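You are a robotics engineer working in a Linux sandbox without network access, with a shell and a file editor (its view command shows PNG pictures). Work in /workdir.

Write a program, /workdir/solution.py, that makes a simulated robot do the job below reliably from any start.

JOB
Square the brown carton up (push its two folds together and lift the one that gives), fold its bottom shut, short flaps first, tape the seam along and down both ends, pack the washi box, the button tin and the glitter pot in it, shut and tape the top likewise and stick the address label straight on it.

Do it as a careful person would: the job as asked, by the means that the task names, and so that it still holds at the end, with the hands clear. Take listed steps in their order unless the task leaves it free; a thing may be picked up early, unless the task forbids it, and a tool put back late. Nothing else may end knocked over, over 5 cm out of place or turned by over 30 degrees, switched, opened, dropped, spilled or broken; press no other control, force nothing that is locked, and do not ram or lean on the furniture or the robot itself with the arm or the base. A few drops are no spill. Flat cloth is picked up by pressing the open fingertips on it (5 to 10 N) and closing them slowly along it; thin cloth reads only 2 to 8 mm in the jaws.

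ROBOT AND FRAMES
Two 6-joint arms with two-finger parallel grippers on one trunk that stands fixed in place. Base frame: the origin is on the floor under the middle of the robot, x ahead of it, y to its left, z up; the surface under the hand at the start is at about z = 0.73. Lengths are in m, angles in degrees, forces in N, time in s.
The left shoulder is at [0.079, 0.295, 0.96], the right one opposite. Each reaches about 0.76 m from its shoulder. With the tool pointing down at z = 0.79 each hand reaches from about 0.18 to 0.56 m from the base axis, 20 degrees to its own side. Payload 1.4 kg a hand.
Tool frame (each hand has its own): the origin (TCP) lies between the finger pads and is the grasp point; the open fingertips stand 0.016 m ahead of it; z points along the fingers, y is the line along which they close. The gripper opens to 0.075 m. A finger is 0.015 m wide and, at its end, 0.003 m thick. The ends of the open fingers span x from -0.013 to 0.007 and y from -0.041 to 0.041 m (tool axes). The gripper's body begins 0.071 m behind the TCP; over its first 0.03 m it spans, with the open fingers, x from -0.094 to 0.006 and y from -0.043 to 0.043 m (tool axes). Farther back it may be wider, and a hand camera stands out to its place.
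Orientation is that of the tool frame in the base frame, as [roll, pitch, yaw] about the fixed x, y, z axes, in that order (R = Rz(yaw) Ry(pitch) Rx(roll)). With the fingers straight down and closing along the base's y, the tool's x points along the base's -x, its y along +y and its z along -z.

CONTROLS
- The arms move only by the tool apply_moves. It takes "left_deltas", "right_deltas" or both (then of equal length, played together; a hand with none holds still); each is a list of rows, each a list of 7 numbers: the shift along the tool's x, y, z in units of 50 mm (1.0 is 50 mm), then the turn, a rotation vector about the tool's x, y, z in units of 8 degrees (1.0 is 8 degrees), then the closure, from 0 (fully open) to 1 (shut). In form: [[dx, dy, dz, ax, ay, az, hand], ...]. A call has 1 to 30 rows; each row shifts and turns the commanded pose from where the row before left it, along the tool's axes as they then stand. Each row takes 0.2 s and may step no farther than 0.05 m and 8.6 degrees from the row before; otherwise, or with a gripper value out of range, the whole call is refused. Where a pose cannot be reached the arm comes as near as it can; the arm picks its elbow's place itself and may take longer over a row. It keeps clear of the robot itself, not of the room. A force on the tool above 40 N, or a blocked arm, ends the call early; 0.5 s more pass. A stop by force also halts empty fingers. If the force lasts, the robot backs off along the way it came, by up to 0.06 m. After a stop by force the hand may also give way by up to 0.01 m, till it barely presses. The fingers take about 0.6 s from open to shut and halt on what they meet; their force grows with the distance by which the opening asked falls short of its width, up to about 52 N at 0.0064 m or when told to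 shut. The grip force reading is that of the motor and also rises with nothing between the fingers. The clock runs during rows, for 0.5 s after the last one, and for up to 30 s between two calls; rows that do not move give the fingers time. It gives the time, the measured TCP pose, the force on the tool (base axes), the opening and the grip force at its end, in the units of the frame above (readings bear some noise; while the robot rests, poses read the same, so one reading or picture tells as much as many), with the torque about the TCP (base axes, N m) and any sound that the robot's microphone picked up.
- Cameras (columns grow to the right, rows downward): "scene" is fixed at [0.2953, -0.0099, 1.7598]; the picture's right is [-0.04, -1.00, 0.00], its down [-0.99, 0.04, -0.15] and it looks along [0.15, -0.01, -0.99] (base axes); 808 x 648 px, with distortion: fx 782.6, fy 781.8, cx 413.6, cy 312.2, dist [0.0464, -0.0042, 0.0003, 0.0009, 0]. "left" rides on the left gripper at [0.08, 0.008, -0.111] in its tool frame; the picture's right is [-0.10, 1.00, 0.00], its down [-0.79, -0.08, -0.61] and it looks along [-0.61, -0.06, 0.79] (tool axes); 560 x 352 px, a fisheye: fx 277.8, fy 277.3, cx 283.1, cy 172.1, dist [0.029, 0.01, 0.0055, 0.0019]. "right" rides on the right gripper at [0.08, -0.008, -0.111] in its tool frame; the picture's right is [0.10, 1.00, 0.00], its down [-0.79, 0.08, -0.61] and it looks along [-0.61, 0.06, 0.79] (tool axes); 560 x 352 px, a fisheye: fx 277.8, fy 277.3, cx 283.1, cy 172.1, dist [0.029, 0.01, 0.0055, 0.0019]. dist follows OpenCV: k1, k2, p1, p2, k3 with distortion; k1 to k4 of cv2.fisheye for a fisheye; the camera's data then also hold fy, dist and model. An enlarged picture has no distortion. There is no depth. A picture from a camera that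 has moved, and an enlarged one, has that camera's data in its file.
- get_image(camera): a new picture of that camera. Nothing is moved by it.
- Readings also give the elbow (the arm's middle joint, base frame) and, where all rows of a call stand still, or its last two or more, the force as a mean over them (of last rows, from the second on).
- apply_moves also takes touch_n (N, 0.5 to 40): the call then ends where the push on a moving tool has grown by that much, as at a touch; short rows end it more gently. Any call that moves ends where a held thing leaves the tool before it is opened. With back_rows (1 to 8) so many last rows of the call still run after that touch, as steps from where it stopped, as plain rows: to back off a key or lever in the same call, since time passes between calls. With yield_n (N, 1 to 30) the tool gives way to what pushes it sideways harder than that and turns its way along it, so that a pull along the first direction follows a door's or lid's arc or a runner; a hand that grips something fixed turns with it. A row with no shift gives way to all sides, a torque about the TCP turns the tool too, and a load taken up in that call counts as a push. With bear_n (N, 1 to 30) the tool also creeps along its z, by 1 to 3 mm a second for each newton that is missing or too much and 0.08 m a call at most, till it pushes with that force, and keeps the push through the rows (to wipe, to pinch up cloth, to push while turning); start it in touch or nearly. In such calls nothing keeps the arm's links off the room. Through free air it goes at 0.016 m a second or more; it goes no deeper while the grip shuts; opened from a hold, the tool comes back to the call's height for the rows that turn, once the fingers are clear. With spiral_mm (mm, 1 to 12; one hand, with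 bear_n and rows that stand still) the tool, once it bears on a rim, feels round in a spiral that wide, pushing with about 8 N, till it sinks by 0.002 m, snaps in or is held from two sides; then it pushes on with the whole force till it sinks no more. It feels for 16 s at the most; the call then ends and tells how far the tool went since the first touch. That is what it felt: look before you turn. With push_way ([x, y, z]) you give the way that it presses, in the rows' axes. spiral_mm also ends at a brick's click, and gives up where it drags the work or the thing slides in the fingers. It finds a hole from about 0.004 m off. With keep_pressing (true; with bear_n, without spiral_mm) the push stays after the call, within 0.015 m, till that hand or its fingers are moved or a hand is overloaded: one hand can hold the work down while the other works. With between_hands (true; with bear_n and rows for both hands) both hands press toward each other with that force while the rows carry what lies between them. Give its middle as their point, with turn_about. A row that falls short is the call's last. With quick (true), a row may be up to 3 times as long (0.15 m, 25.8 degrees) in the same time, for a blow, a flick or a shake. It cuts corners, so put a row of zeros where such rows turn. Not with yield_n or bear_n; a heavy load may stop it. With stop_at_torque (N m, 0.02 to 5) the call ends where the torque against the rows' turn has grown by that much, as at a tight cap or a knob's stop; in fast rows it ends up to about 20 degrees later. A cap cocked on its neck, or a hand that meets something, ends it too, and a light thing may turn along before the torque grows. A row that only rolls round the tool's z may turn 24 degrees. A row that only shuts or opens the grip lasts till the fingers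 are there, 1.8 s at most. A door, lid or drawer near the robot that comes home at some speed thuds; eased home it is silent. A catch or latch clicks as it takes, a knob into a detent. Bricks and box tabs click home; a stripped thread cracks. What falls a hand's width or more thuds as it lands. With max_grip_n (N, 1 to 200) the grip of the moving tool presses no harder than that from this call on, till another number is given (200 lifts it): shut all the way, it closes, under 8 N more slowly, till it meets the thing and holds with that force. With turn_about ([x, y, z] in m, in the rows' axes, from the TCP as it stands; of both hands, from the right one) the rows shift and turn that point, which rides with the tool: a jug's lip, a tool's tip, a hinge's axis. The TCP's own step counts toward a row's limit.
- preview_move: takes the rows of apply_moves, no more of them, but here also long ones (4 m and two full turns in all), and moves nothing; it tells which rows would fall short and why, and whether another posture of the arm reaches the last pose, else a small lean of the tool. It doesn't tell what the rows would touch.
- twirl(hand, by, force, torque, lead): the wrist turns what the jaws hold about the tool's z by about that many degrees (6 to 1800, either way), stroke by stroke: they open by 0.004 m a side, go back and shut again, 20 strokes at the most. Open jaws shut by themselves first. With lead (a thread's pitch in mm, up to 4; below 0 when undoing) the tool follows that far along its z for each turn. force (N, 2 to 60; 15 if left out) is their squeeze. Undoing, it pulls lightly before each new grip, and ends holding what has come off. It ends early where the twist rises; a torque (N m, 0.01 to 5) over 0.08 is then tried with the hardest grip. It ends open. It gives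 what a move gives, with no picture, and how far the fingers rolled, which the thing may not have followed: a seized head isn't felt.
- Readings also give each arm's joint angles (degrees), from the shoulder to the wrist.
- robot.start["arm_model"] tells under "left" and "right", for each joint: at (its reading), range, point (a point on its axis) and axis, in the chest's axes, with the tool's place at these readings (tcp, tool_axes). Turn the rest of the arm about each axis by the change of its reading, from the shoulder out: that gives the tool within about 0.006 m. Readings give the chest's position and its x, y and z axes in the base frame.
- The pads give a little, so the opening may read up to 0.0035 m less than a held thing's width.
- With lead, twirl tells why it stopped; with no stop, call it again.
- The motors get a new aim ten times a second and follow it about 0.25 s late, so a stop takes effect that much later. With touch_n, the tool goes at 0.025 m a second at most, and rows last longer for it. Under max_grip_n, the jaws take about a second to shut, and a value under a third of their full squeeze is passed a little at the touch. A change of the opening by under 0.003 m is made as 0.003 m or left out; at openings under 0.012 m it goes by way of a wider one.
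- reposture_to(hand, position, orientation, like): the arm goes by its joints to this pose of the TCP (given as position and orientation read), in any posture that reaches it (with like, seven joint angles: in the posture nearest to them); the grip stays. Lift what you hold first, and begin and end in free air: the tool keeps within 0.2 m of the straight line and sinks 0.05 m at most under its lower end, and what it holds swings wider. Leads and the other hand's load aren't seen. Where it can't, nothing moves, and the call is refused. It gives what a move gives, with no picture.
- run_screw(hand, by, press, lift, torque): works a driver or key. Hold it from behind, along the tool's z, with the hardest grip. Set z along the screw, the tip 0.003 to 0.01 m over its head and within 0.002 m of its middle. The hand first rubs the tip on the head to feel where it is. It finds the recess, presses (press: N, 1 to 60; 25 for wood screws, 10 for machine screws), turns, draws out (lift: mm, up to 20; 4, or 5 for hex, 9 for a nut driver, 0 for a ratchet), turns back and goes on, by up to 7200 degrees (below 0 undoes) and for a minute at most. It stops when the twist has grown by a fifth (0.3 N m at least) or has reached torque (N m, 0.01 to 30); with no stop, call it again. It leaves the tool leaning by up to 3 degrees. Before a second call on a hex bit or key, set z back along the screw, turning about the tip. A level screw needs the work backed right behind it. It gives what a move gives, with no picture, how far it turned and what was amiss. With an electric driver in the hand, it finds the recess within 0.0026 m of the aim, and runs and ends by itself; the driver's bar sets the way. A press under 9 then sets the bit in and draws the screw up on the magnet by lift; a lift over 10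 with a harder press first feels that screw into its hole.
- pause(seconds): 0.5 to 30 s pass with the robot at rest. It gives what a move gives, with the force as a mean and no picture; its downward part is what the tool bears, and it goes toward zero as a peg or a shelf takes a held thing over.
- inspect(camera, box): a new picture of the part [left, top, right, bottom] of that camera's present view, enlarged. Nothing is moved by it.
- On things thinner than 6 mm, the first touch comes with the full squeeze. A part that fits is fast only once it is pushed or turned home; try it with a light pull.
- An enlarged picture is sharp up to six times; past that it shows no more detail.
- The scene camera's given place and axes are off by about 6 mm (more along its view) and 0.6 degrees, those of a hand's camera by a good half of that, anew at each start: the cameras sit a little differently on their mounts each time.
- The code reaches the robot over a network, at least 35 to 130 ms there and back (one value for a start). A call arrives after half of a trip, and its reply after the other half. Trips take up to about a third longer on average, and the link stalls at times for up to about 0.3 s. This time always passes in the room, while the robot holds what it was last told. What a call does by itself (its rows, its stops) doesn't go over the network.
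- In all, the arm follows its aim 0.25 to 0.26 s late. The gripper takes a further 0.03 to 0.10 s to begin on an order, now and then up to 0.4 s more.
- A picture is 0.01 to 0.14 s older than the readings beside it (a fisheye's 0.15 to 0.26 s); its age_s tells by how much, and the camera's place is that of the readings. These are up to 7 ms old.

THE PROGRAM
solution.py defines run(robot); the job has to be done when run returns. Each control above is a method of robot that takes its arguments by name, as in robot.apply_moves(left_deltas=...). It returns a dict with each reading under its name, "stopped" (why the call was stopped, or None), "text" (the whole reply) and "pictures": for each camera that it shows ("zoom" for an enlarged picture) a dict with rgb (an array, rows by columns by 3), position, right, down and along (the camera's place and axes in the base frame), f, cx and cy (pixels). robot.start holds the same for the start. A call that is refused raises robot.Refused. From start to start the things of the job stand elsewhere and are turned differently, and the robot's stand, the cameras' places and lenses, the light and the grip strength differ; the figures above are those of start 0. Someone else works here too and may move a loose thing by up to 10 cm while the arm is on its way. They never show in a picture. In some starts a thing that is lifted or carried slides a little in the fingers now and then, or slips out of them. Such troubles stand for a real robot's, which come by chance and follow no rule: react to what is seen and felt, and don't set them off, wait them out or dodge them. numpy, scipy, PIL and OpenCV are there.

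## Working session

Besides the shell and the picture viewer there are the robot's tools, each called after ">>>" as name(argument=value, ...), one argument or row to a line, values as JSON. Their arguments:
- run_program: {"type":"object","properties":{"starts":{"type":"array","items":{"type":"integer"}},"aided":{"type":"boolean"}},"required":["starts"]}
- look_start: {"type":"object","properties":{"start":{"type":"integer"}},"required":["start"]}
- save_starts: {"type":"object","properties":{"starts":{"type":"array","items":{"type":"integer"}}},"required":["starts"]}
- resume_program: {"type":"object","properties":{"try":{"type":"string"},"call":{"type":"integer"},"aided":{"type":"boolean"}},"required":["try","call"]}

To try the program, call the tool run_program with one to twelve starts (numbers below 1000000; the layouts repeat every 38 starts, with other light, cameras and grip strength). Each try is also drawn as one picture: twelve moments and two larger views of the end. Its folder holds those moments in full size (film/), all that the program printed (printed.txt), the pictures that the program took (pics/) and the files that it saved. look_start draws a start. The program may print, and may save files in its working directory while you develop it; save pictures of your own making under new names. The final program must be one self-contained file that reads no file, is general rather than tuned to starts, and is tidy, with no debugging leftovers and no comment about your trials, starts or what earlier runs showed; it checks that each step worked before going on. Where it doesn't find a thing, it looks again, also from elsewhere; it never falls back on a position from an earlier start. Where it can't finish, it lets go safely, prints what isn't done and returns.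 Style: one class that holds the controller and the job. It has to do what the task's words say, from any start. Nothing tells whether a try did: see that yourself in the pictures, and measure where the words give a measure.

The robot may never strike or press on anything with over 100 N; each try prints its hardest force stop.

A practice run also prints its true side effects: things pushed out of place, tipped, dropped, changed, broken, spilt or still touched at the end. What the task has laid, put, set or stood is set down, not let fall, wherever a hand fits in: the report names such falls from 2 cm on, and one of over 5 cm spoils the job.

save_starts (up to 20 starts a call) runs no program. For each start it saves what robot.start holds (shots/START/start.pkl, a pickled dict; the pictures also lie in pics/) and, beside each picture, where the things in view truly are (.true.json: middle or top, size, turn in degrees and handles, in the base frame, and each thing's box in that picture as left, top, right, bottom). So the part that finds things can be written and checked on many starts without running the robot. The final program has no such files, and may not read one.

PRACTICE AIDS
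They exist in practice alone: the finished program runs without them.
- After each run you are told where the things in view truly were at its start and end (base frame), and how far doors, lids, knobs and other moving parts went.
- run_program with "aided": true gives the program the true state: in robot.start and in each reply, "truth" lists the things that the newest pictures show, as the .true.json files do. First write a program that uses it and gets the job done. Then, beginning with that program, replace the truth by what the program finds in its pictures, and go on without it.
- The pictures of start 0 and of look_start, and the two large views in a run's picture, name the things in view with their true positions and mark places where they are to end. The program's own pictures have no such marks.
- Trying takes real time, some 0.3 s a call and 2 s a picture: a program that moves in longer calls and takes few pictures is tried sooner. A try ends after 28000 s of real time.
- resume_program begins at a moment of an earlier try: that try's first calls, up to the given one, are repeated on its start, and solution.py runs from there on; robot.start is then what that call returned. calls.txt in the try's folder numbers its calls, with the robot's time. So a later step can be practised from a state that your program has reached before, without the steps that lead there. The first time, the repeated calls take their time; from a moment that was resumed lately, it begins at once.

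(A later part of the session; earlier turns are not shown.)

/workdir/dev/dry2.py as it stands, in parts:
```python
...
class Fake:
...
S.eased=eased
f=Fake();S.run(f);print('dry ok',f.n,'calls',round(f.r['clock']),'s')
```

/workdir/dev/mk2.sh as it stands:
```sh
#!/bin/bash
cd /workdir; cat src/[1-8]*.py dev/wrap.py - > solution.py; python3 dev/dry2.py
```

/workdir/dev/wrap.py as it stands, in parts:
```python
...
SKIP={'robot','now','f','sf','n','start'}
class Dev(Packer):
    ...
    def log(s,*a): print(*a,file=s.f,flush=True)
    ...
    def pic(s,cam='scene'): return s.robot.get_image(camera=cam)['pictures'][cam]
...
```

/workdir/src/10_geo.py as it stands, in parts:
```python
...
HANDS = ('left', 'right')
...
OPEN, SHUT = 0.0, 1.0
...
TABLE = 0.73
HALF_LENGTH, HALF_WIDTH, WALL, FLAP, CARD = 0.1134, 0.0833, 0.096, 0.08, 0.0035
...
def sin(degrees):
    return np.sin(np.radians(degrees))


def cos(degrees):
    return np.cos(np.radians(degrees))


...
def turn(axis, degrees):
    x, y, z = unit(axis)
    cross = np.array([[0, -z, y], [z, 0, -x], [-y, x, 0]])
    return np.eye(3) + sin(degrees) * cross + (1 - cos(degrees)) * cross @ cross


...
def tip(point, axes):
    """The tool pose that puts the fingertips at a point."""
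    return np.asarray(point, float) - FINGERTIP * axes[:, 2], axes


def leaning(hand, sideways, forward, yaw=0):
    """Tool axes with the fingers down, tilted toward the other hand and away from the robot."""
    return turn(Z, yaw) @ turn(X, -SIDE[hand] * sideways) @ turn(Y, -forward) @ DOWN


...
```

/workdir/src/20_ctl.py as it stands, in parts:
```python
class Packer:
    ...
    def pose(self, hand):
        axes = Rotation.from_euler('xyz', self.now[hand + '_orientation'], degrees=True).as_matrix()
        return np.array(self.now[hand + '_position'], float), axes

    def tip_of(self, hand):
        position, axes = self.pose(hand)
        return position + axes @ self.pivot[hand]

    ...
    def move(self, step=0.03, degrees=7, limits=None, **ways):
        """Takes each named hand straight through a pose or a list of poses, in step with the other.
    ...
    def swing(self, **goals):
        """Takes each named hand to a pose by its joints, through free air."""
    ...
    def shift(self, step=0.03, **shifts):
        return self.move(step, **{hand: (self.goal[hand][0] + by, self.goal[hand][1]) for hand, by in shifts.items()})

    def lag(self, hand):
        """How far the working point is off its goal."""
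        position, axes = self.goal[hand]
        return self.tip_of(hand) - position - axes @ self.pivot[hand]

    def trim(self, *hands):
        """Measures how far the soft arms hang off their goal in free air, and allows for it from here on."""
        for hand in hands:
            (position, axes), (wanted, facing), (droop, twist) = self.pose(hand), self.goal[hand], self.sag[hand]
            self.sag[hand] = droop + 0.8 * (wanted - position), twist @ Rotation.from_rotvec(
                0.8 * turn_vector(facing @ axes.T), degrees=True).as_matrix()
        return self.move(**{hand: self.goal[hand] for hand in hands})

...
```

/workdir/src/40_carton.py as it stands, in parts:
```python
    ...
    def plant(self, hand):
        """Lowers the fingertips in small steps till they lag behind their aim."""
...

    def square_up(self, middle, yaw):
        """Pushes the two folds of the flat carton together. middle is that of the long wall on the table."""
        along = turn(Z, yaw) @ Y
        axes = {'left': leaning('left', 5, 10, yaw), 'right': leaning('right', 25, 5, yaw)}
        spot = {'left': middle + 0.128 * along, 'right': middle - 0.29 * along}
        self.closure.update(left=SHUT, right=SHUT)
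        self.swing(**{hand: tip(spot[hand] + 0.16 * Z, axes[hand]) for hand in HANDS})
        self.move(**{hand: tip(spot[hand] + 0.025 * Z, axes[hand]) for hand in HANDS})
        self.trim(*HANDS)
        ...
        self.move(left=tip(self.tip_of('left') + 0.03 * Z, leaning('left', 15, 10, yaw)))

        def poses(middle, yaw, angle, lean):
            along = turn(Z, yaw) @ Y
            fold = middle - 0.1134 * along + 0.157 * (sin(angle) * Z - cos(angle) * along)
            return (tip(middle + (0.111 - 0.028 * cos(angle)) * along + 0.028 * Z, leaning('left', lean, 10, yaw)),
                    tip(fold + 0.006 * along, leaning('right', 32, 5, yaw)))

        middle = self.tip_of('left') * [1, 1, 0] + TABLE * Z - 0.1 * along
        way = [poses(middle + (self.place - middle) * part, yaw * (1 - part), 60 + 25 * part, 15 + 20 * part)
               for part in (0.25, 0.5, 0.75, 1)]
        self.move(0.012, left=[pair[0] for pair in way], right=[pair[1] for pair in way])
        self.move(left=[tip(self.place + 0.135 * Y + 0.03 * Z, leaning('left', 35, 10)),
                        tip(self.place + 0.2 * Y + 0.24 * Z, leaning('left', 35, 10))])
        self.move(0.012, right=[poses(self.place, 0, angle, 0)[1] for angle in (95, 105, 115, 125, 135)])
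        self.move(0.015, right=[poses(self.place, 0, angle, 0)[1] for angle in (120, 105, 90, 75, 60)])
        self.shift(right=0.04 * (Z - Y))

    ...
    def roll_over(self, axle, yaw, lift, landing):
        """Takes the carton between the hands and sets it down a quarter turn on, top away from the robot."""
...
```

```bash
cd /workdir; dev/lg 50 130
```

```text
runs/045_start22
21 left 15 right 0 0.004 z 4.5 
 -8N [-1. 2. -3.] L[-1. -3. 0.] w2.0 t0 
 -8N [-1. 3. -5.] L[-1. -3. 0.] w2.0 t2 
 -13N [-1. 5. -4.] L[-2. -4. 1.] w2.0 t2 
 -18N [1. 7. -3.] L[-2. -5. 1.] w2.0 t2 
 -23N [1. 9. -2.] L[-2. -7. 2.] w7.5 t0 
46 left 30 right 0 0.004 z 4.9 
 -9N [-1. 2. -0.] L[-0. -1. 0.] w2.0 t0 
 -8N [1. 3. -2.] L[-0. -1. 1.] w2.0 t2 
 -13N [2. 5. -1.] L[-1. -3. 1.] w2.0 t2 
 -18N [0. 7. -1.] L[-1. -4. 1.] w2.0 t2 
 -23N [0. 11. -1.] L[-2. -3. 2.] w2.0 t2 
 -21N [0. 12. -3.] L[-2. -3. 2.] w2.0 t4 
72 left 30 right 15 0.003 z 2.2 
 -10N [-1. 1. -1.] L[-1. -2. 1.] w2.0 t0 
 -9N [1. 2. -4.] L[-1. -2. 1.] w2.0 t2 
 -16N [1. 4. -3.] L[-1. -3. 2.] w2.0 t2 
 -20N [1. 6. -3.] L[-1. -4. 2.] w2.0 t2 
 -24N [1. 9. -2.] L[-3. -5. 2.] w2.0 t2 
 -24N [3. 10. -4.] L[-3. -4. 2.] w2.0 t4 
96 left 15 right 25 0.007 z 4.5 
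 -10N [-1. 1. -5.] L[-1. -2. 0.] w2.0 t0 
 -9N [-0. 1. -7.] L[-1. -2. 0.] w2.0 t2 
 -14N [-0. 4. -5.] L[-1. -3. 1.] w2.0 t2 
 -20N [3. 6. -2.] L[-1. -4. 1.] w2.0 t2 
 -24N [4. 8. -3.] L[-2. -6. 1.] w2.0 t2 
 -23N [8. 9. -4.] L[-2. -5. 1.] w2.0 t4 
122 left 30 right 25 0.004 z 2.6 
 -8N [-0. 1. -3.] L[-0. -2. 1.] w2.0 t0 
 -8N [1. 1. -7.] L[-0. -2. 1.] w2.0 t2 
 -15N [-1. 4. -5.] L[-1. -2. 1.] w2.0 t2 
 -18N [0. 5. -4.] L[-1. -4. 2.] w2.0 t2 
 -24N [1. 9. -3.] L[-2. -4. 2.] w2.0 t2 
 -22N [1. 10. -4.] L[-2. -4. 2.] w2.0 t4 
147 left 30 right 25 0.007 z 4.9 
 -8N [3. 1. -2.] L[-1. -2. 0.] w2.0 t1 
 -8N [2. 1. -5.] L[-1. -2. 0.] w2.0 t2 
 -15N [-0. 4. -3.] L[-1. -3. 0.] w2.0 t2 
 -18N [-0. 5. -2.] L[-1. -4. 1.] w2.0 t2 
 -22N [1. 8. -1.] L[-2. -4. 1.] w2.0 t2 
 -22N [3. 10. -2.] L[-2. -4. 1.] w2.0 t4 
```

```bash
cd /workdir; dev/mk2.sh <<'E'
def run(robot):
    b=Dev(robot);b.watch=False;b.closure.update(left=SHUT,right=SHUT);log=b.log;b.log=lambda *a:None;SKIP.add('log')
    t=b.truth['brown carton'];home=np.array([*t['centre'][:2],TABLE])+0.02*Y;along=Y;floor={'left':0.7315,'right':0.7275}
    for ll,lh in((5,-0.004),(15,-0.004),(30,-0.004),(25,0.003)):
      for rl,h in((-8,0.005),(20,0.007),(20,0.009),(20,0.011)):
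        t=b.truth['brown carton'];middle=np.array([*t['centre'][:2],0]);yaw=0
        axes={'left':leaning('left',ll,0,yaw),'right':leaning('right',rl,0,yaw)}
        spot={'left':middle+0.125*along+(floor['left']+max(lh,0.002))*Z,'right':middle-0.3*along+(floor['right']+h)*Z}
        b.move(**{k:(*tip(spot[k]+0.02*Z,axes[k]),0*Z) for k in HANDS});b.move(**{k:tip(spot[k],axes[k]) for k in HANDS})
        b.shift(left=-0.008*Y,right=0.008*Y);b.trim(*HANDS)
        b.shift(left=(home[1]+0.112-b.tip_of('left')[1])*Y*0.8,right=0.006*Y);b.trim('right')
        if lh<0: b.shift(left=(lh-0.002)*Z)
        b.shift(0.005,right=(b.tip_of('left')[1]-0.384+0.008-b.tip_of('right')[1])*Y)
        p=b.tip_of('right');q=b.tip_of('left');z=p[2]-floor['right'];zl=q[2]-floor['left'];out=[]
        p[2]=b.goal['right'][0][2]+0.016*axes['right'][2,2];q[2]=b.goal['left'][0][2]+0.016*axes['left'][2,2]
        for f,up in((12,0.003),(12,0.016),(18,0.016),(26,0.016)):
            b.move(0.012,4,right=(*tip(p+up*Z,axes['right']),0.9*f*along),left=(*tip(q,axes['left']),-0.85*f*along))
            w=b.truth.get('brown carton left wall',{}).get('now')
            if up>0.01: out.append(f"{-round(b.now['right_contact_force'][1])}N w{w} t{b.truth['brown carton']['tilt']}")
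            if w and w>3: break
        log(b.n,'left',ll,round(zl*1000,1),'right',rl,round(z*1000,1),'d',round(1000*(b.tip_of('left')-b.tip_of('right'))[1]),out)
        b.move(0.012,4,right=(*tip(p,axes['right']),0*Z),left=(*tip(q,axes['left']),0*Z))
        b.shift(left=0.012*along+0.005*Z,right=-0.02*along)
E
```

```text
dry ok 220 calls 241 s
```

>>> run_program(
  starts=[22],
  aided=true,
)

```text
start 22: the program ran to its end; ended at 218 s after 214 calls; force stops 0; side effects: none; picture: runs/046_start22/film.png
truly, at the start (base frame, m): brown carton middle [0.484, -0.094, 0.732], turned -91.0 degrees; washi box middle [0.57, 0.227, 0.75], turned -108.0 degrees; brown carton inside top [0.442, -0.094, 0.813], turned -91.0 degrees; button tin middle [0.664, 0.248, 0.752], turned -95.0 degrees; glitter pot middle [0.641, 0.162, 0.761], turned -105.0 degrees; address label middle [0.765, 0.175, 0.811], turned -105.0 degrees; brown carton left bottom flap middle [0.4, -0.063, 0.738], turned to 0.0 degrees (shut 90.0, open 0.0); brown carton front bottom flap middle [0.395, -0.093, 0.732], turned to 0.0 degrees (shut 90.0, open 0.0); brown carton back bottom flap middle [0.393, -0.253, 0.741], turned to 0.0 degrees (shut 90.0, open 0.0); brown carton left wall middle [0.485, -0.064, 0.738], turned to 2.0 degrees (shut 90.0, open 0.0); brown carton back wall middle [0.482, -0.254, 0.741], turned to 178.0 degrees (shut 90.0, open 0.0); brown carton left top flap middle [0.57, -0.065, 0.738], turned to 0.0 degrees (shut 90.0, open 0.0); brown carton front top flap middle [0.573, -0.095, 0.732], turned to 0.0 degrees (shut 90.0, open 0.0); brown carton back top flap middle [0.571, -0.255, 0.741], turned to 0.0 degrees (shut 90.0, open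 0.0)
truly, at the end (base frame, m): brown carton middle [0.481, -0.066, 0.732], turned -84.0 degrees; washi box middle [0.57, 0.227, 0.75], turned -108.0 degrees; brown carton inside top [0.439, -0.07, 0.813], turned -84.0 degrees; button tin middle [0.664, 0.248, 0.752], turned -95.0 degrees; glitter pot middle [0.641, 0.162, 0.761], turned -105.0 degrees; address label middle [0.765, 0.175, 0.811], turned -105.0 degrees; brown carton left wall middle [0.478, -0.036, 0.738], turned to 2.0 degrees (shut 90.0, open 0.0); brown carton right wall middle [0.5, -0.255, 0.735], turned to 2.0 degrees (shut 90.0, open 0.0); brown carton left top flap middle [0.562, -0.027, 0.738], turned to 0.1 degrees (shut 90.0, open 0.0); brown carton right bottom flap middle [0.415, -0.263, 0.735], turned to -0.1 degrees (shut 90.0, open 0.0); brown carton left bottom flap middle [0.393, -0.044, 0.738], turned to 0.1 degrees (shut 90.0, open 0.0); brown carton back wall middle [0.497, -0.225, 0.741], turned to 178.0 degrees (shut 90.0, open 0.0); red tape gun middle [0.55, -0.472, 0.759], turned -20.0 degrees; brown carton front top flap middle [0.569, -0.057, 0.732], turned to 0.3 degrees (shut 90.0, open 0.0); brown carton back bottom flap middle [0.408, -0.234, 0.741], turned to 0.3 degrees (shut 90.0, open 0.0); brown carton front bottom flap middle [0.392, -0.075, 0.732], turned to 0.1 degrees (shut 90.0, open 0.0)
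truly, parts that move: brown carton left bottom flap turns from 90 (shut) to 0 (open) degrees: 0 at the start, 0 to 0.1 on the way, 0.1 at the end; brown carton front bottom flap turns from 90 (shut) to 0 (open) degrees: 0 at the start, 0 to 0.2 on the way, 0.1 at the end; brown carton back bottom flap turns from 90 (shut) to 0 (open) degrees: 0 at the start, 0 to 0.3 on the way, 0.3 at the end; brown carton left wall turns from 90 (shut) to 0 (open) degrees: 2 at the start, 2 to 8.2 on the way, 2 at the end; brown carton back wall turns from 90 (shut) to 0 (open) degrees: 178 at the start, 171.8 to 178 on the way, 178 at the end; brown carton left top flap turns from 90 (shut) to 0 (open) degrees: 0 at the start, 0 to 0.1 on the way, 0.1 at the end; brown carton front top flap turns from 90 (shut) to 0 (open) degrees: 0 at the start, 0 to 0.3 on the way, 0.3 at the end; brown carton back top flap turns from 90 (shut) to 0 (open) degrees: 0 at the start, 0 to 0.3 on the way, 0.3 at the end
```

```bash
cd /workdir; dev/lg 50 130
```

```text
runs/046_start22
12 left 5 0.1 right -8 4.6 d 365 ['9N w2.0 t2', '14N w2.0 t2', '18N w2.1 t2']
26 left 5 -0.6 right 20 6.1 d 361 ['9N w2.0 t2', '13N w2.0 t2', '20N w2.0 t2']
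39 left 5 -0.5 right 20 8.5 d 365 ['8N w2.0 t2', '12N w7.2 t0']
52 left 5 -0.6 right 20 10.6 d 365 ['8N w2.0 t2', '14N w8.2 t0']
66 left 15 -0.1 right -8 5.1 d 364 ['8N w2.0 t1', '12N w2.0 t2', '17N w2.0 t2']
80 left 15 0.0 right 20 7.4 d 361 ['9N w2.0 t2', '13N w2.0 t2', '21N w7.0 t0']
93 left 15 -0.0 right 20 9.0 d 365 ['9N w2.0 t2', '12N w5.7 t1']
106 left 15 0.0 right 20 10.6 d 365 ['8N w2.0 t2', '14N w7.2 t0']
120 left 30 0.5 right -8 5.5 d 365 ['8N w2.0 t1', '13N w2.0 t2', '19N w2.0 t2']
134 left 30 0.3 right 20 6.9 d 362 ['8N w2.0 t2', '15N w2.0 t2', '21N w2.0 t2']
148 left 30 0.5 right 20 6.1 d 363 ['8N w2.0 t2', '11N w2.0 t3', '19N w2.0 t3']
161 left 30 0.3 right 20 11.4 d 366 ['8N w2.0 t2', '13N w7.2 t0']
174 left 25 3.5 right -8 4.8 d 367 ['8N w2.0 t1', '12N w2.0 t2', '18N w2.0 t1']
187 left 25 1.5 right 20 7.0 d 362 ['8N w2.0 t2', '11N w2.0 t2', '16N w2.0 t3']
200 left 25 3.5 right 20 8.3 d 363 ['8N w2.0 t2', '12N w2.0 t2', '17N w2.0 t2']
212 left 25 3.2 right 20 10.2 d 368 ['8N w2.0 t2', '11N w6.9 t0']
```

```bash
cd /workdir
python3 - <<'E'
s=open('src/40_carton.py').read()
a=s.index("    def square_up");b=s.index("        def poses(middle")
s=s[:a]+'''    def catch_fold(self, spot, along):
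        """Pushes the right fingertips from a spot against the fold. False where they pass over it."""
        axes = self.goal['right'][1]
        self.move(right=[tip(spot - 0.01 * along + 0.012 * Z, axes), tip(spot - 0.01 * along, axes)])
        for _ in range(2):
            self.shift(right=0.005 * along)
            self.trim('right')
        reach = (self.tip_of('left') - self.tip_of('right')) @ along - 2 * (HALF_LENGTH + HALF_WIDTH) + 0.035
        self.shift(0.005, right=reach * along)
        return self.lag('right') @ along < -0.01

    def raise_fold(self, along):
        """Presses the folds together and lifts the right one. False where the carton stays flat."""
        start = {hand: self.tip_of(hand) * [1, 1, 0] + (self.tip_of(hand) - self.lag(hand)) * Z for hand in HANDS}
        stages = ((2, 12), (3, 20), (8, 20), (14, 14), (22, 9), (32, 6), (45, 4))
        left = [(*tip(start['left'], self.goal['left'][1]), -0.85 * force * along) for _, force in stages]
        right = [(*tip(start['right'] + 0.16 * ((1 - cos(angle)) * along + (sin(angle) - sin(2)) * Z),
                       self.goal['right'][1]), force * along) for angle, force in stages]
        self.move(0.008, 3, left=left, right=right)
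        if np.linalg.norm(self.tip_of('left') - self.tip_of('right')) < np.linalg.norm(start['left'] - start['right']) - 0.02:
            return True
        self.move(0.012, left=(*left[0][:2], 0 * Z), right=[(*pose[:2], 0 * Z) for pose in right[::-2]])
        return False

    def square_up(self, middle, yaw):
        """Opens the flat carton into a tube. middle is that of the long wall on the table."""
        along = turn(Z, yaw) @ Y
        axes = {'left': leaning('left', 8, 0, yaw), 'right': leaning('right', 20, 0, yaw)}
        spot = {'left': middle + 0.126 * along, 'right': middle - 0.287 * along}
        self.closure.update(left=SHUT, right=SHUT)
        self.swing(**{hand: tip(spot[hand] + 0.16 * Z, axes[hand]) for hand in HANDS})
        self.move(**{hand: tip(spot[hand] + 0.025 * Z, axes[hand]) for hand in HANDS})
        self.trim(*HANDS)
        self.shift(left=-0.014 * Z, right=-0.014 * Z)
        self.plant('left')
        spot['right'][2] = self.plant('right') + 0.011
        for _ in range(7):
            if not self.catch_fold(spot['right'], along):
                spot['right'][2] -= 0.002
            elif self.raise_fold(along):
                break
            else:
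                spot['right'][2] += 0.0025
        else:
            raise RuntimeError('the carton did not open')

'''+s[b:]
s=s.replace('''        middle = self.tip_of('left') * [1, 1, 0] + TABLE * Z - 0.1 * along
''','''        middle = self.tip_of('left') * [1, 1, 0] + TABLE * Z - 0.1134 * along
        self.move(0.01, right=(*poses(middle, yaw, 60, 0)[1], 0 * Z), left=(*self.goal['left'], 0 * Z))
        self.move(left=tip(self.tip_of('left') + 0.032 * Z, leaning('left', 15, 10, yaw)))
''')
s=s.replace("leaning('right', 32, 5, yaw)))\n\n        middle","leaning('right', 28, 5, yaw)))\n\n        middle")
open('src/40_carton.py','w').write(s)
s=open('dev/dry2.py').read()
s=s.replace("f=Fake();","for k in('catch_fold','raise_fold'):\n    if hasattr(S.Packer,k): setattr(S.Packer,k,(lambda g:lambda *a:g(*a) or True)(getattr(S.Packer,k)))\nf=Fake();")
open('dev/dry2.py','w').write(s)
E
dev/mk2.sh <<'E'
def run(robot):
    b=Dev(robot);t=b.truth['brown carton']
    b.place=np.array([0.46,-0.12,TABLE])
    b.square_up(np.array([*t['centre'][:2],TABLE]),t['yaw']+90);b.pic()
    t=b.truth['brown carton'];b.log(t)
    b.roll_over(np.array([*t['centre'][:2],0.81])-0.02*Y,t['yaw']+90,0.175,b.place+0.125*Z);b.pic()
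E
```

```text
eased call 1 left 6 [27. 70. 14. 93. 83. 27.] 1.042
dry ok 33 calls 54 s
```

>>> run_program(
  starts=[22],
  aided=true,
)

```text
start 22: the program ran to its end; ended at 54 s after 36 calls; force stops 0; side effects: none; picture: runs/047_start22/film.png
truly, at the start (base frame, m): brown carton middle [0.484, -0.094, 0.732], turned -91.0 degrees; washi box middle [0.57, 0.227, 0.75], turned -108.0 degrees; brown carton inside top [0.442, -0.094, 0.813], turned -91.0 degrees; button tin middle [0.664, 0.248, 0.752], turned -95.0 degrees; glitter pot middle [0.641, 0.162, 0.761], turned -105.0 degrees; address label middle [0.765, 0.175, 0.811], turned -105.0 degrees; brown carton left bottom flap middle [0.4, -0.063, 0.738], turned to 0.0 degrees (shut 90.0, open 0.0); brown carton front bottom flap middle [0.395, -0.093, 0.732], turned to 0.0 degrees (shut 90.0, open 0.0); brown carton back bottom flap middle [0.393, -0.253, 0.741], turned to 0.0 degrees (shut 90.0, open 0.0); brown carton left wall middle [0.485, -0.064, 0.738], turned to 2.0 degrees (shut 90.0, open 0.0); brown carton back wall middle [0.482, -0.254, 0.741], turned to 178.0 degrees (shut 90.0, open 0.0); brown carton left top flap middle [0.57, -0.065, 0.738], turned to 0.0 degrees (shut 90.0, open 0.0); brown carton front top flap middle [0.573, -0.095, 0.732], turned to 0.0 degrees (shut 90.0, open 0.0); brown carton back top flap middle [0.571, -0.255, 0.741], turned to 0.0 degrees (shut 90.0, open 0.0)
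truly, at the end (base frame, m): brown carton middle [0.451, 0.084, 0.75], turned -88.0 degrees; washi box middle [0.571, 0.227, 0.75], turned -108.0 degrees; brown carton inside top [0.41, 0.068, 0.831], turned -88.0 degrees; button tin middle [0.664, 0.248, 0.752], turned -95.0 degrees; glitter pot middle [0.641, 0.162, 0.761], turned -105.0 degrees; address label middle [0.765, 0.175, 0.811], turned -105.0 degrees; brown carton left wall middle [0.45, 0.113, 0.784], turned to 17.8 degrees (shut 90.0, open 0.0); brown carton left top flap middle [0.535, 0.116, 0.784], turned to 0.1 degrees (shut 90.0, open 0.0); brown carton left bottom flap middle [0.365, 0.109, 0.784], turned to 0.1 degrees (shut 90.0, open 0.0); brown carton back wall middle [0.458, -0.075, 0.777], turned to 162.2 degrees (shut 90.0, open 0.0); brown carton front top flap middle [0.54, 0.087, 0.751], turned to 0.9 degrees (shut 90.0, open 0.0); brown carton front bottom flap middle [0.363, 0.08, 0.751], turned to 0.7 degrees (shut 90.0, open 0.0); brown carton back top flap middle [0.547, -0.072, 0.777], turned to -0.6 degrees (shut 90.0, open 0.0); brown carton back bottom flap middle [0.369, -0.079, 0.777], turned to -0.3 degrees (shut 90.0, open 0.0); brown carton right wall middle [0.459, -0.105, 0.743], turned to 17.8 degrees (shut 90.0, open 0.0); brown carton right top flap middle [0.544, -0.101, 0.744], turned to 1.0 degrees (shut 90.0, open 0.0)
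truly, parts that move: brown carton left bottom flap turns from 90 (shut) to 0 (open) degrees: 0 at the start, 0 to 0.1 on the way, 0.1 at the end; brown carton front bottom flap turns from 90 (shut) to 0 (open) degrees: 0 at the start, 0 to 0.7 on the way, 0.7 at the end; brown carton back bottom flap turns from 90 (shut) to 0 (open) degrees: 0 at the start, -0.3 to 0 on the way, -0.3 at the end; brown carton left wall turns from 90 (shut) to 0 (open) degrees: 2 at the start, 2 to 101.4 on the way, 17.8 at the end; brown carton back wall turns from 90 (shut) to 0 (open) degrees: 178 at the start, 78.6 to 178 on the way, 162.2 at the end; brown carton left top flap turns from 90 (shut) to 0 (open) degrees: 0 at the start, 0 to 0.1 on the way, 0.1 at the end; brown carton front top flap turns from 90 (shut) to 0 (open) degrees: 0 at the start, 0 to 1.3 on the way, 0.9 at the end; brown carton back top flap turns from 90 (shut) to 0 (open) degrees: 0 at the start, -0.6 to 0 on the way, -0.6 at the end
```

```bash
cd /workdir; dev/lg 52 110
```

```text
runs/047_start22
 8 9 plant:sh l [488 32 731] e [1 0 6] [0 0 0] F [5 -2 10] o 0 m 10 
 9 10 plant:sh r [481 -381 737] e [2 0 0] [0 0 0] F [-1 0 1] o 0 m 28 
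 10 11 plant:sh r [481 -381 734] e [2 0 1] [0 0 0] F [0 1 2] o 0 m 29 
 11 11 plant:sh r [481 -381 729] e [2 0 0] [0 0 0] F [-1 0 2] o 0 m 29 
 12 12 plant:sh r [481 -381 728] e [2 0 3] [0 0 0] F [-5 1 9] o 0 m 30 
 13 13 plant:sh r [481 -381 727] e [2 0 6] [0 0 0] F [-4 0 12] o 0 m 30 
 14 14 catch_fol:mo r [482 -391 738] e [3 0 0] [0 0 0] F [-5 3 2] o 0 m 27 
 15 15 catch_fol:sh r [479 -386 735] e [0 0 -3] [0 0 0] F [5 -2 -1] o 0 m 27 
 16 16 catch_fol:tr r [478 -386 736] e [-1 0 -3] [0 0 0] F [7 -3 -2] o 0 m 27 
 17 17 catch_fol:sh r [477 -381 735] e [-2 0 -3] [0 0 0] F [7 -4 -2] o 0 m 28 
 18 18 catch_fol:tr r [480 -381 738] e [1 0 0] [0 0 0] F [6 -2 -2] o 0 m 28 
 19 20 catch_fol:sh r [480 -343 737] e [0 -16 -2] [-4 0 1] F [4 -7 2] o 0 m 34 
 wall 2 B [0,?,0,0] T [0,?,0,0] [0.442,-0.076,0.814] -91.0 0
 20 25 raise_fol:mo l [486 29 731] e [-1 -2 6] [0 1 0] F [-6 7 8] o 0 m 9 
 20 25 raise_fol:mo r [485 -299 846] e [5 -2 0] [-1 -1 0] F [2 -5 0] o 0 m 18 
 wall 46 B [0,?,0,0] T [0,?,0,0] [0.444,-0.079,0.814] -90.0 0
 21 26 square_up:mo l [487 31 731] e [-1 -1 6] [0 0 0] F [2 0 8] o 0 m 9 
 21 26 square_up:mo r [479 -281 862] e [-2 -11 -4] [-4 0 1] F [6 -4 0] o 0 m 25 
 wall 54 B [0,?,0,0] T [0,?,0,0] [0.441,-0.078,0.815] -91.0 1
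 22 27 square_up:mo l [475 44 755] e [-11 13 -8] [4 3 -1] F [5 -1 -3] o 0 m 50 
 wall 51 B [0,?,0,0] T [0,?,0,0] [0.431,-0.07,0.826] -86.0 7
 23 29 square_up:mo l [456 8 740] e [-4 19 -18] [6 1 0] F [5 1 -5] o 0 m 63 
 23 29 square_up:mo r [462 -249 886] e [2 -8 0] [-2 -1 0] F [5 -5 4] o 0 m 27 
 wall 76 B [0,?,0,0] T [0,?,0,0] [0.415,-0.102,0.817] -88.0 2
 24 32 square_up:mo l [469 82 965] e [9 2 -5] [1 -2 1] F [0 1 -2] o 0 m 33 
 wall 56 B [0,?,0,0] T [0,?,0,0] [0.421,-0.054,0.964] -90.0 36
 25 35 square_up:mo r [461 -121 844] e [1 -5 3] [-1 0 1] F [-1 -1 1] o 0 m 44 
 wall 101 B [0,?,0,0] T [0,?,0,0] [0.419,-0.024,0.898] -91.0 72
 26 39 square_up:mo r [463 -309 869] e [3 -3 3] [-2 0 -1] F [-6 1 0] o 0 m 24 
 wall 28 B [0,?,1,0] T [0,?,1,-1] [0.409,0.055,0.829] -88.0 9
 27 40 square_up:sh r [467 -350 907] e [7 -4 1] [-2 -2 -1] F [-6 2 -1] o 0 m 10 
 28 get_image scene
{'name': 'brown carton', 'centre': [0.451, 0.069, 0.748], 'size': [0.22, 0.096, 0.004], 'yaw': -88.0, 'tilt': 
 29 42 roll_over:sw l [443 213 928] e [-2 1 -2] [1 1 1] F [5 1 0] o 0 m 34 
 29 42 roll_over:sw r [455 -117 918] e [-2 -2 -12] [-2 2 0] F [2 1 -3] o 56 m 28 
 wall 28 B [0,1,1,0] T [0,1,1,-1] [0.409,0.055,0.829] -88.0 9
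 30 44 roll_over:mo l [442 199 811] e [-4 2 1] [0 1 0] F [0 0 2] o 0 m 49 
 30 44 roll_over:mo r [453 -100 806] e [-4 0 -4] [0 2 0] F [-1 0 2] o 56 m 2 
 wall 19 B [0,1,1,0] T [0,1,1,-1] [0.408,0.059,0.831] -87.0 10
 31 45 roll_over:tr l [448 197 809] e [2 0 -1] [0 0 0] F [-2 0 2] o 0 m 48 
 31 45 roll_over:tr r [457 -100 815] e [1 0 5] [-1 -1 0] F [0 0 -4] o 56 m 5 
 wall 19 B [0,1,1,0] T [0,1,1,-1] [0.408,0.061,0.83] -87.0 9
 32 46 roll_over:mo l [448 137 810] e [0 -4 0] [-1 0 -1] F [3 0 -1] o 0 m 51 
 32 46 roll_over:mo r [455 -41 814] e [1 1 4] [0 -2 1] F [-1 -1 3] o 56 m 4 
 wall 18 B [0,1,1,0] T [0,1,1,-1] [0.41,0.068,0.831] -88.0 10
 33 51 through:mo l [459 -29 857] e [-1 -1 2] [0 0 0] F [-1 0 2] o 0 m 59 
 33 51 through:mo r [464 -210 862] e [4 1 7] [0 -1 0] F [0 1 2] o 56 m 20 
 34 53 roll_over:mo l [467 22 852] e [7 -2 -3] [0 -1 1] F [5 -2 -1] o 0 m 56 
 34 53 roll_over:mo r [467 -262 860] e [7 2 5] [0 -2 -1] F [-5 2 1] o 56 m 10 
 35 54 roll_over:mo l [470 40 948] e [10 -3 -2] [0 -2 1] F [0 -1 -2] o 0 m 45 
 35 54 roll_over:mo r [462 -282 951] e [2 1 1] [-1 0 0] F [5 -2 0] o 56 m 12 
 36 get_image scene
```

```bash
cd /workdir; dev/lg 100 100 017 | paste - - | cut -c1-135 | sed 's/ o 0.0 q.*\] //' | head -30; dev/lg 100 150 020 | grep wall | cut -c1-110
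```

```text
runs/017_start22	 2 29.4 l [485 71 768] e [4 -3 -8] [1 -1 1] F [6 -1 -2]
 3 32.0 l [484 194 969] e [3 0 -7] [2 -2 1] F [1 0 -1]F [-
 wall 115 B(l,r,f,b) [0, 0, 1, 0] T [0, 0, 0, 0] ([0.487, -0.07, 0.732], -91.0, 0)	 5 35.6 r [484 -157 902] e [-3 6 2] [2 2 -1] F [1 1 
 wall 102 B(l,r,f,b) [0, 0, 1, 0] T [0, 0, 0, 0] ([0.487, -0.07, 0.732], -91.0, 0)	 6 36.7 r [484 -185 905] e [-3 5 3] [1 2 -1] F [0 0 
 wall 92 B(l,r,f,b) [0, 0, 1, 0] T [0, 0, 0, 0] ([0.487, -0.07, 0.732], -91.0, 0)	 7 37.9 r [483 -216 902] e [-4 2 3] [0 1 -1] F [-8 1 
 wall 80 B(l,r,f,b) [0, 0, 1, 0] T [0, 0, 0, 0] ([0.487, -0.07, 0.732], -91.0, 0)	 8 40.9 r [482 -121 891] e [-5 2 4] [1 1 0] F [-1 0 6
 wall 115 B(l,r,f,b) [0, 0, 1, 0] T [0, 0, 0, 0] ([0.487, -0.07, 0.732], -91.0, 0)	 9 53.0 r [484 -156 902] e [-3 7 2] [2 1 -1] F [-1 1
 wall 103 B(l,r,f,b) [0, 0, 1, 0] T [0, 0, 0, 0] ([0.487, -0.07, 0.732], -91.0, 0)	 10 54.2 r [483 -184 905] e [-4 6 3] [1 2 -1] F [2 0
 wall 92 B(l,r,f,b) [0, 0, 1, 0] T [0, 0, 0, 0] ([0.487, -0.07, 0.732], -91.0, 0)	 11 55.4 r [482 -214 902] e [-5 3 3] [0 2 -1] F [-7 1
 wall 81 B(l,r,f,b) [0, 0, 1, 0] T [0, 0, 0, 0] ([0.487, -0.07, 0.732], -91.0, 0)	 12 60.0 r [480 -75 860] e [-7 4 4] [1 1 0] F [-1 0 7
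 wall 135 B(l,r,f,b) [0, 0, 1, 0] T [0, 0, 0, 0] ([0.487, -0.07, 0.732], -91.0, 0)	 13 61.5 r [484 -109 876] e [-3 3 -5] [0 1 -1] F [0 
 wall 128 B(l,r,f,b) [0, 0, 1, 0] T [0, 0, 0, 0] ([0.49, -0.088, 0.732], -90.0, 0)	 14 62.7 r [485 -133 890] e [-2 3 -3] [0 1 -1] F [1 
 wall 118 B(l,r,f,b) [0, 0, 1, 0] T [0, 0, 0, 0] ([0.49, -0.088, 0.732], -90.0, 0)	 15 63.9 r [484 -158 899] e [-3 5 -1] [1 2 -1] F [2 
 wall 108 B(l,r,f,b) [0, 0, 1, 0] T [0, 0, 0, 0] ([0.49, -0.088, 0.732], -90.0, 0)	 16 65.0 r [484 -184 903] e [-3 6 1] [1 1 -1] F [-1 
 wall 99 B(l,r,f,b) [0, 0, 1, 0] T [0, 0, 0, 0] ([0.49, -0.088, 0.732], -90.0, 0)	 17 66.2 r [483 -213 904] e [-4 4 5] [1 1 -1] F [-6 1
 wall 88 B(l,r,f,b) [0, 0, 1, 0] T [0, 0, 0, 0] ([0.49, -0.088, 0.732], -90.0, 0)	 18 72.4 r [479 -32 847] e [-8 16 35] [10 4 0] F [-3 
 wall 135 B(l,r,f,b) [0, 0, 1, 0] T [0, 0, 0, 0] ([0.493, -0.028, 0.732], -92.0, 0)	 19 73.9 r [485 -50 858] e [-2 20 13] [7 1 0] F [4 
 wall 135 B(l,r,f,b) [0, 0, 1, 0] T [0, 0, 0, 0] ([0.493, -0.042, 0.732], -92.0, 0)	 20 75.1 r [485 -83 862] e [-2 6 -4] [1 1 -1] F [4 
 wall 135 B(l,r,f,b) [0, 0, 1, 0] T [0, 0, 0, 0] ([0.493, -0.077, 0.732], -92.0, 0)	 21 76.3 r [486 -109 874] e [-1 2 -7] [0 1 -1] F [2
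 wall 129 B(l,r,f,b) [0, 0, 1, 0] T [0, 0, 0, 0] ([0.493, -0.091, 0.732], -91.0, 0)	 22 77.5 r [484 -132 888] e [-3 4 -5] [0 1 -1] F [0
 wall 119 B(l,r,f,b) [0, 0, 1, 0] T [0, 0, 0, 0] ([0.493, -0.091, 0.732], -91.0, 0)	 23 78.6 r [484 -158 898] e [-3 5 -2] [1 1 -1] F [0
 wall 109 B(l,r,f,b) [0, 0, 1, 0] T [0, 0, 0, 0] ([0.493, -0.091, 0.732], -91.0, 0)	 24 79.8 r [484 -185 903] e [-3 5 1] [1 1 -1] F [-2
 wall 100 B(l,r,f,b) [0, 0, 1, 0] T [0, 0, 0, 0] ([0.493, -0.091, 0.732], -91.0, 0)	 25 81.0 r [483 -212 904] e [-4 5 5] [1 1 -1] F [-4
 wall 90 B(l,r,f,b) [0, 0, 1, 0] T [0, 0, 0, 0] ([0.493, -0.091, 0.732], -91.0, 0)	 26 82.3 r [487 -313 891] e [0 -1 0] [-1 0 -1] F [-6
 wall 73 B(l,r,f,b) [0, 0, 1, 0] T [0, 0, 0, 0] ([0.493, -0.091, 0.732], -91.0, 0)	
 wall 91 B(l,r,f,b) [0, -1, 1, 0] T [0, 0, 0, 0] ([0.474, -0.098, 0.732], -98.0, 0)
 wall 92 B(l,r,f,b) [0, -1, 1, -2] T [0, 0, 2, 0] ([0.481, -0.093, 0.751], -97.0, 10)
 wall 96 B(l,r,f,b) [0, -1, 1, -15] T [0, 0, 5, 0] ([0.486, -0.098, 0.747], -95.0, 10)
 wall 96 B(l,r,f,b) [0, -1, 1, -16] T [0, 0, 5, 0] ([0.398, -0.089, 0.785], -93.0, 28)
 wall 90 B(l,r,f,b) [0, -1, 1, -39] T [0, 0, 6, 0] ([0.253, -0.108, 0.796], -90.0, 34)
 wall 90 B(l,r,f,b) [0, -1, 1, -29] T [0, 0, 6, 0] ([0.266, -0.107, 0.819], -90.0, 47)
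 wall 89 B(l,r,f,b) [0, -1, 1, -16] T [0, 0, 6, 0] ([0.29, -0.108, 0.839], -90.0, 62)
 wall 90 B(l,r,f,b) [0, -1, 1, 1] T [0, 0, 10, 0] ([0.317, -0.108, 0.852], -90.0, 76)
 wall 90 B(l,r,f,b) [0, -1, 1, 16] T [0, 0, 1, 3] ([0.354, -0.108, 0.859], -90.0, 90)
 wall 90 B(l,r,f,b) [0, -1, 1, 2] T [0, 0, 1, 1] ([0.346, -0.107, 0.859], -91.0, 90)
```

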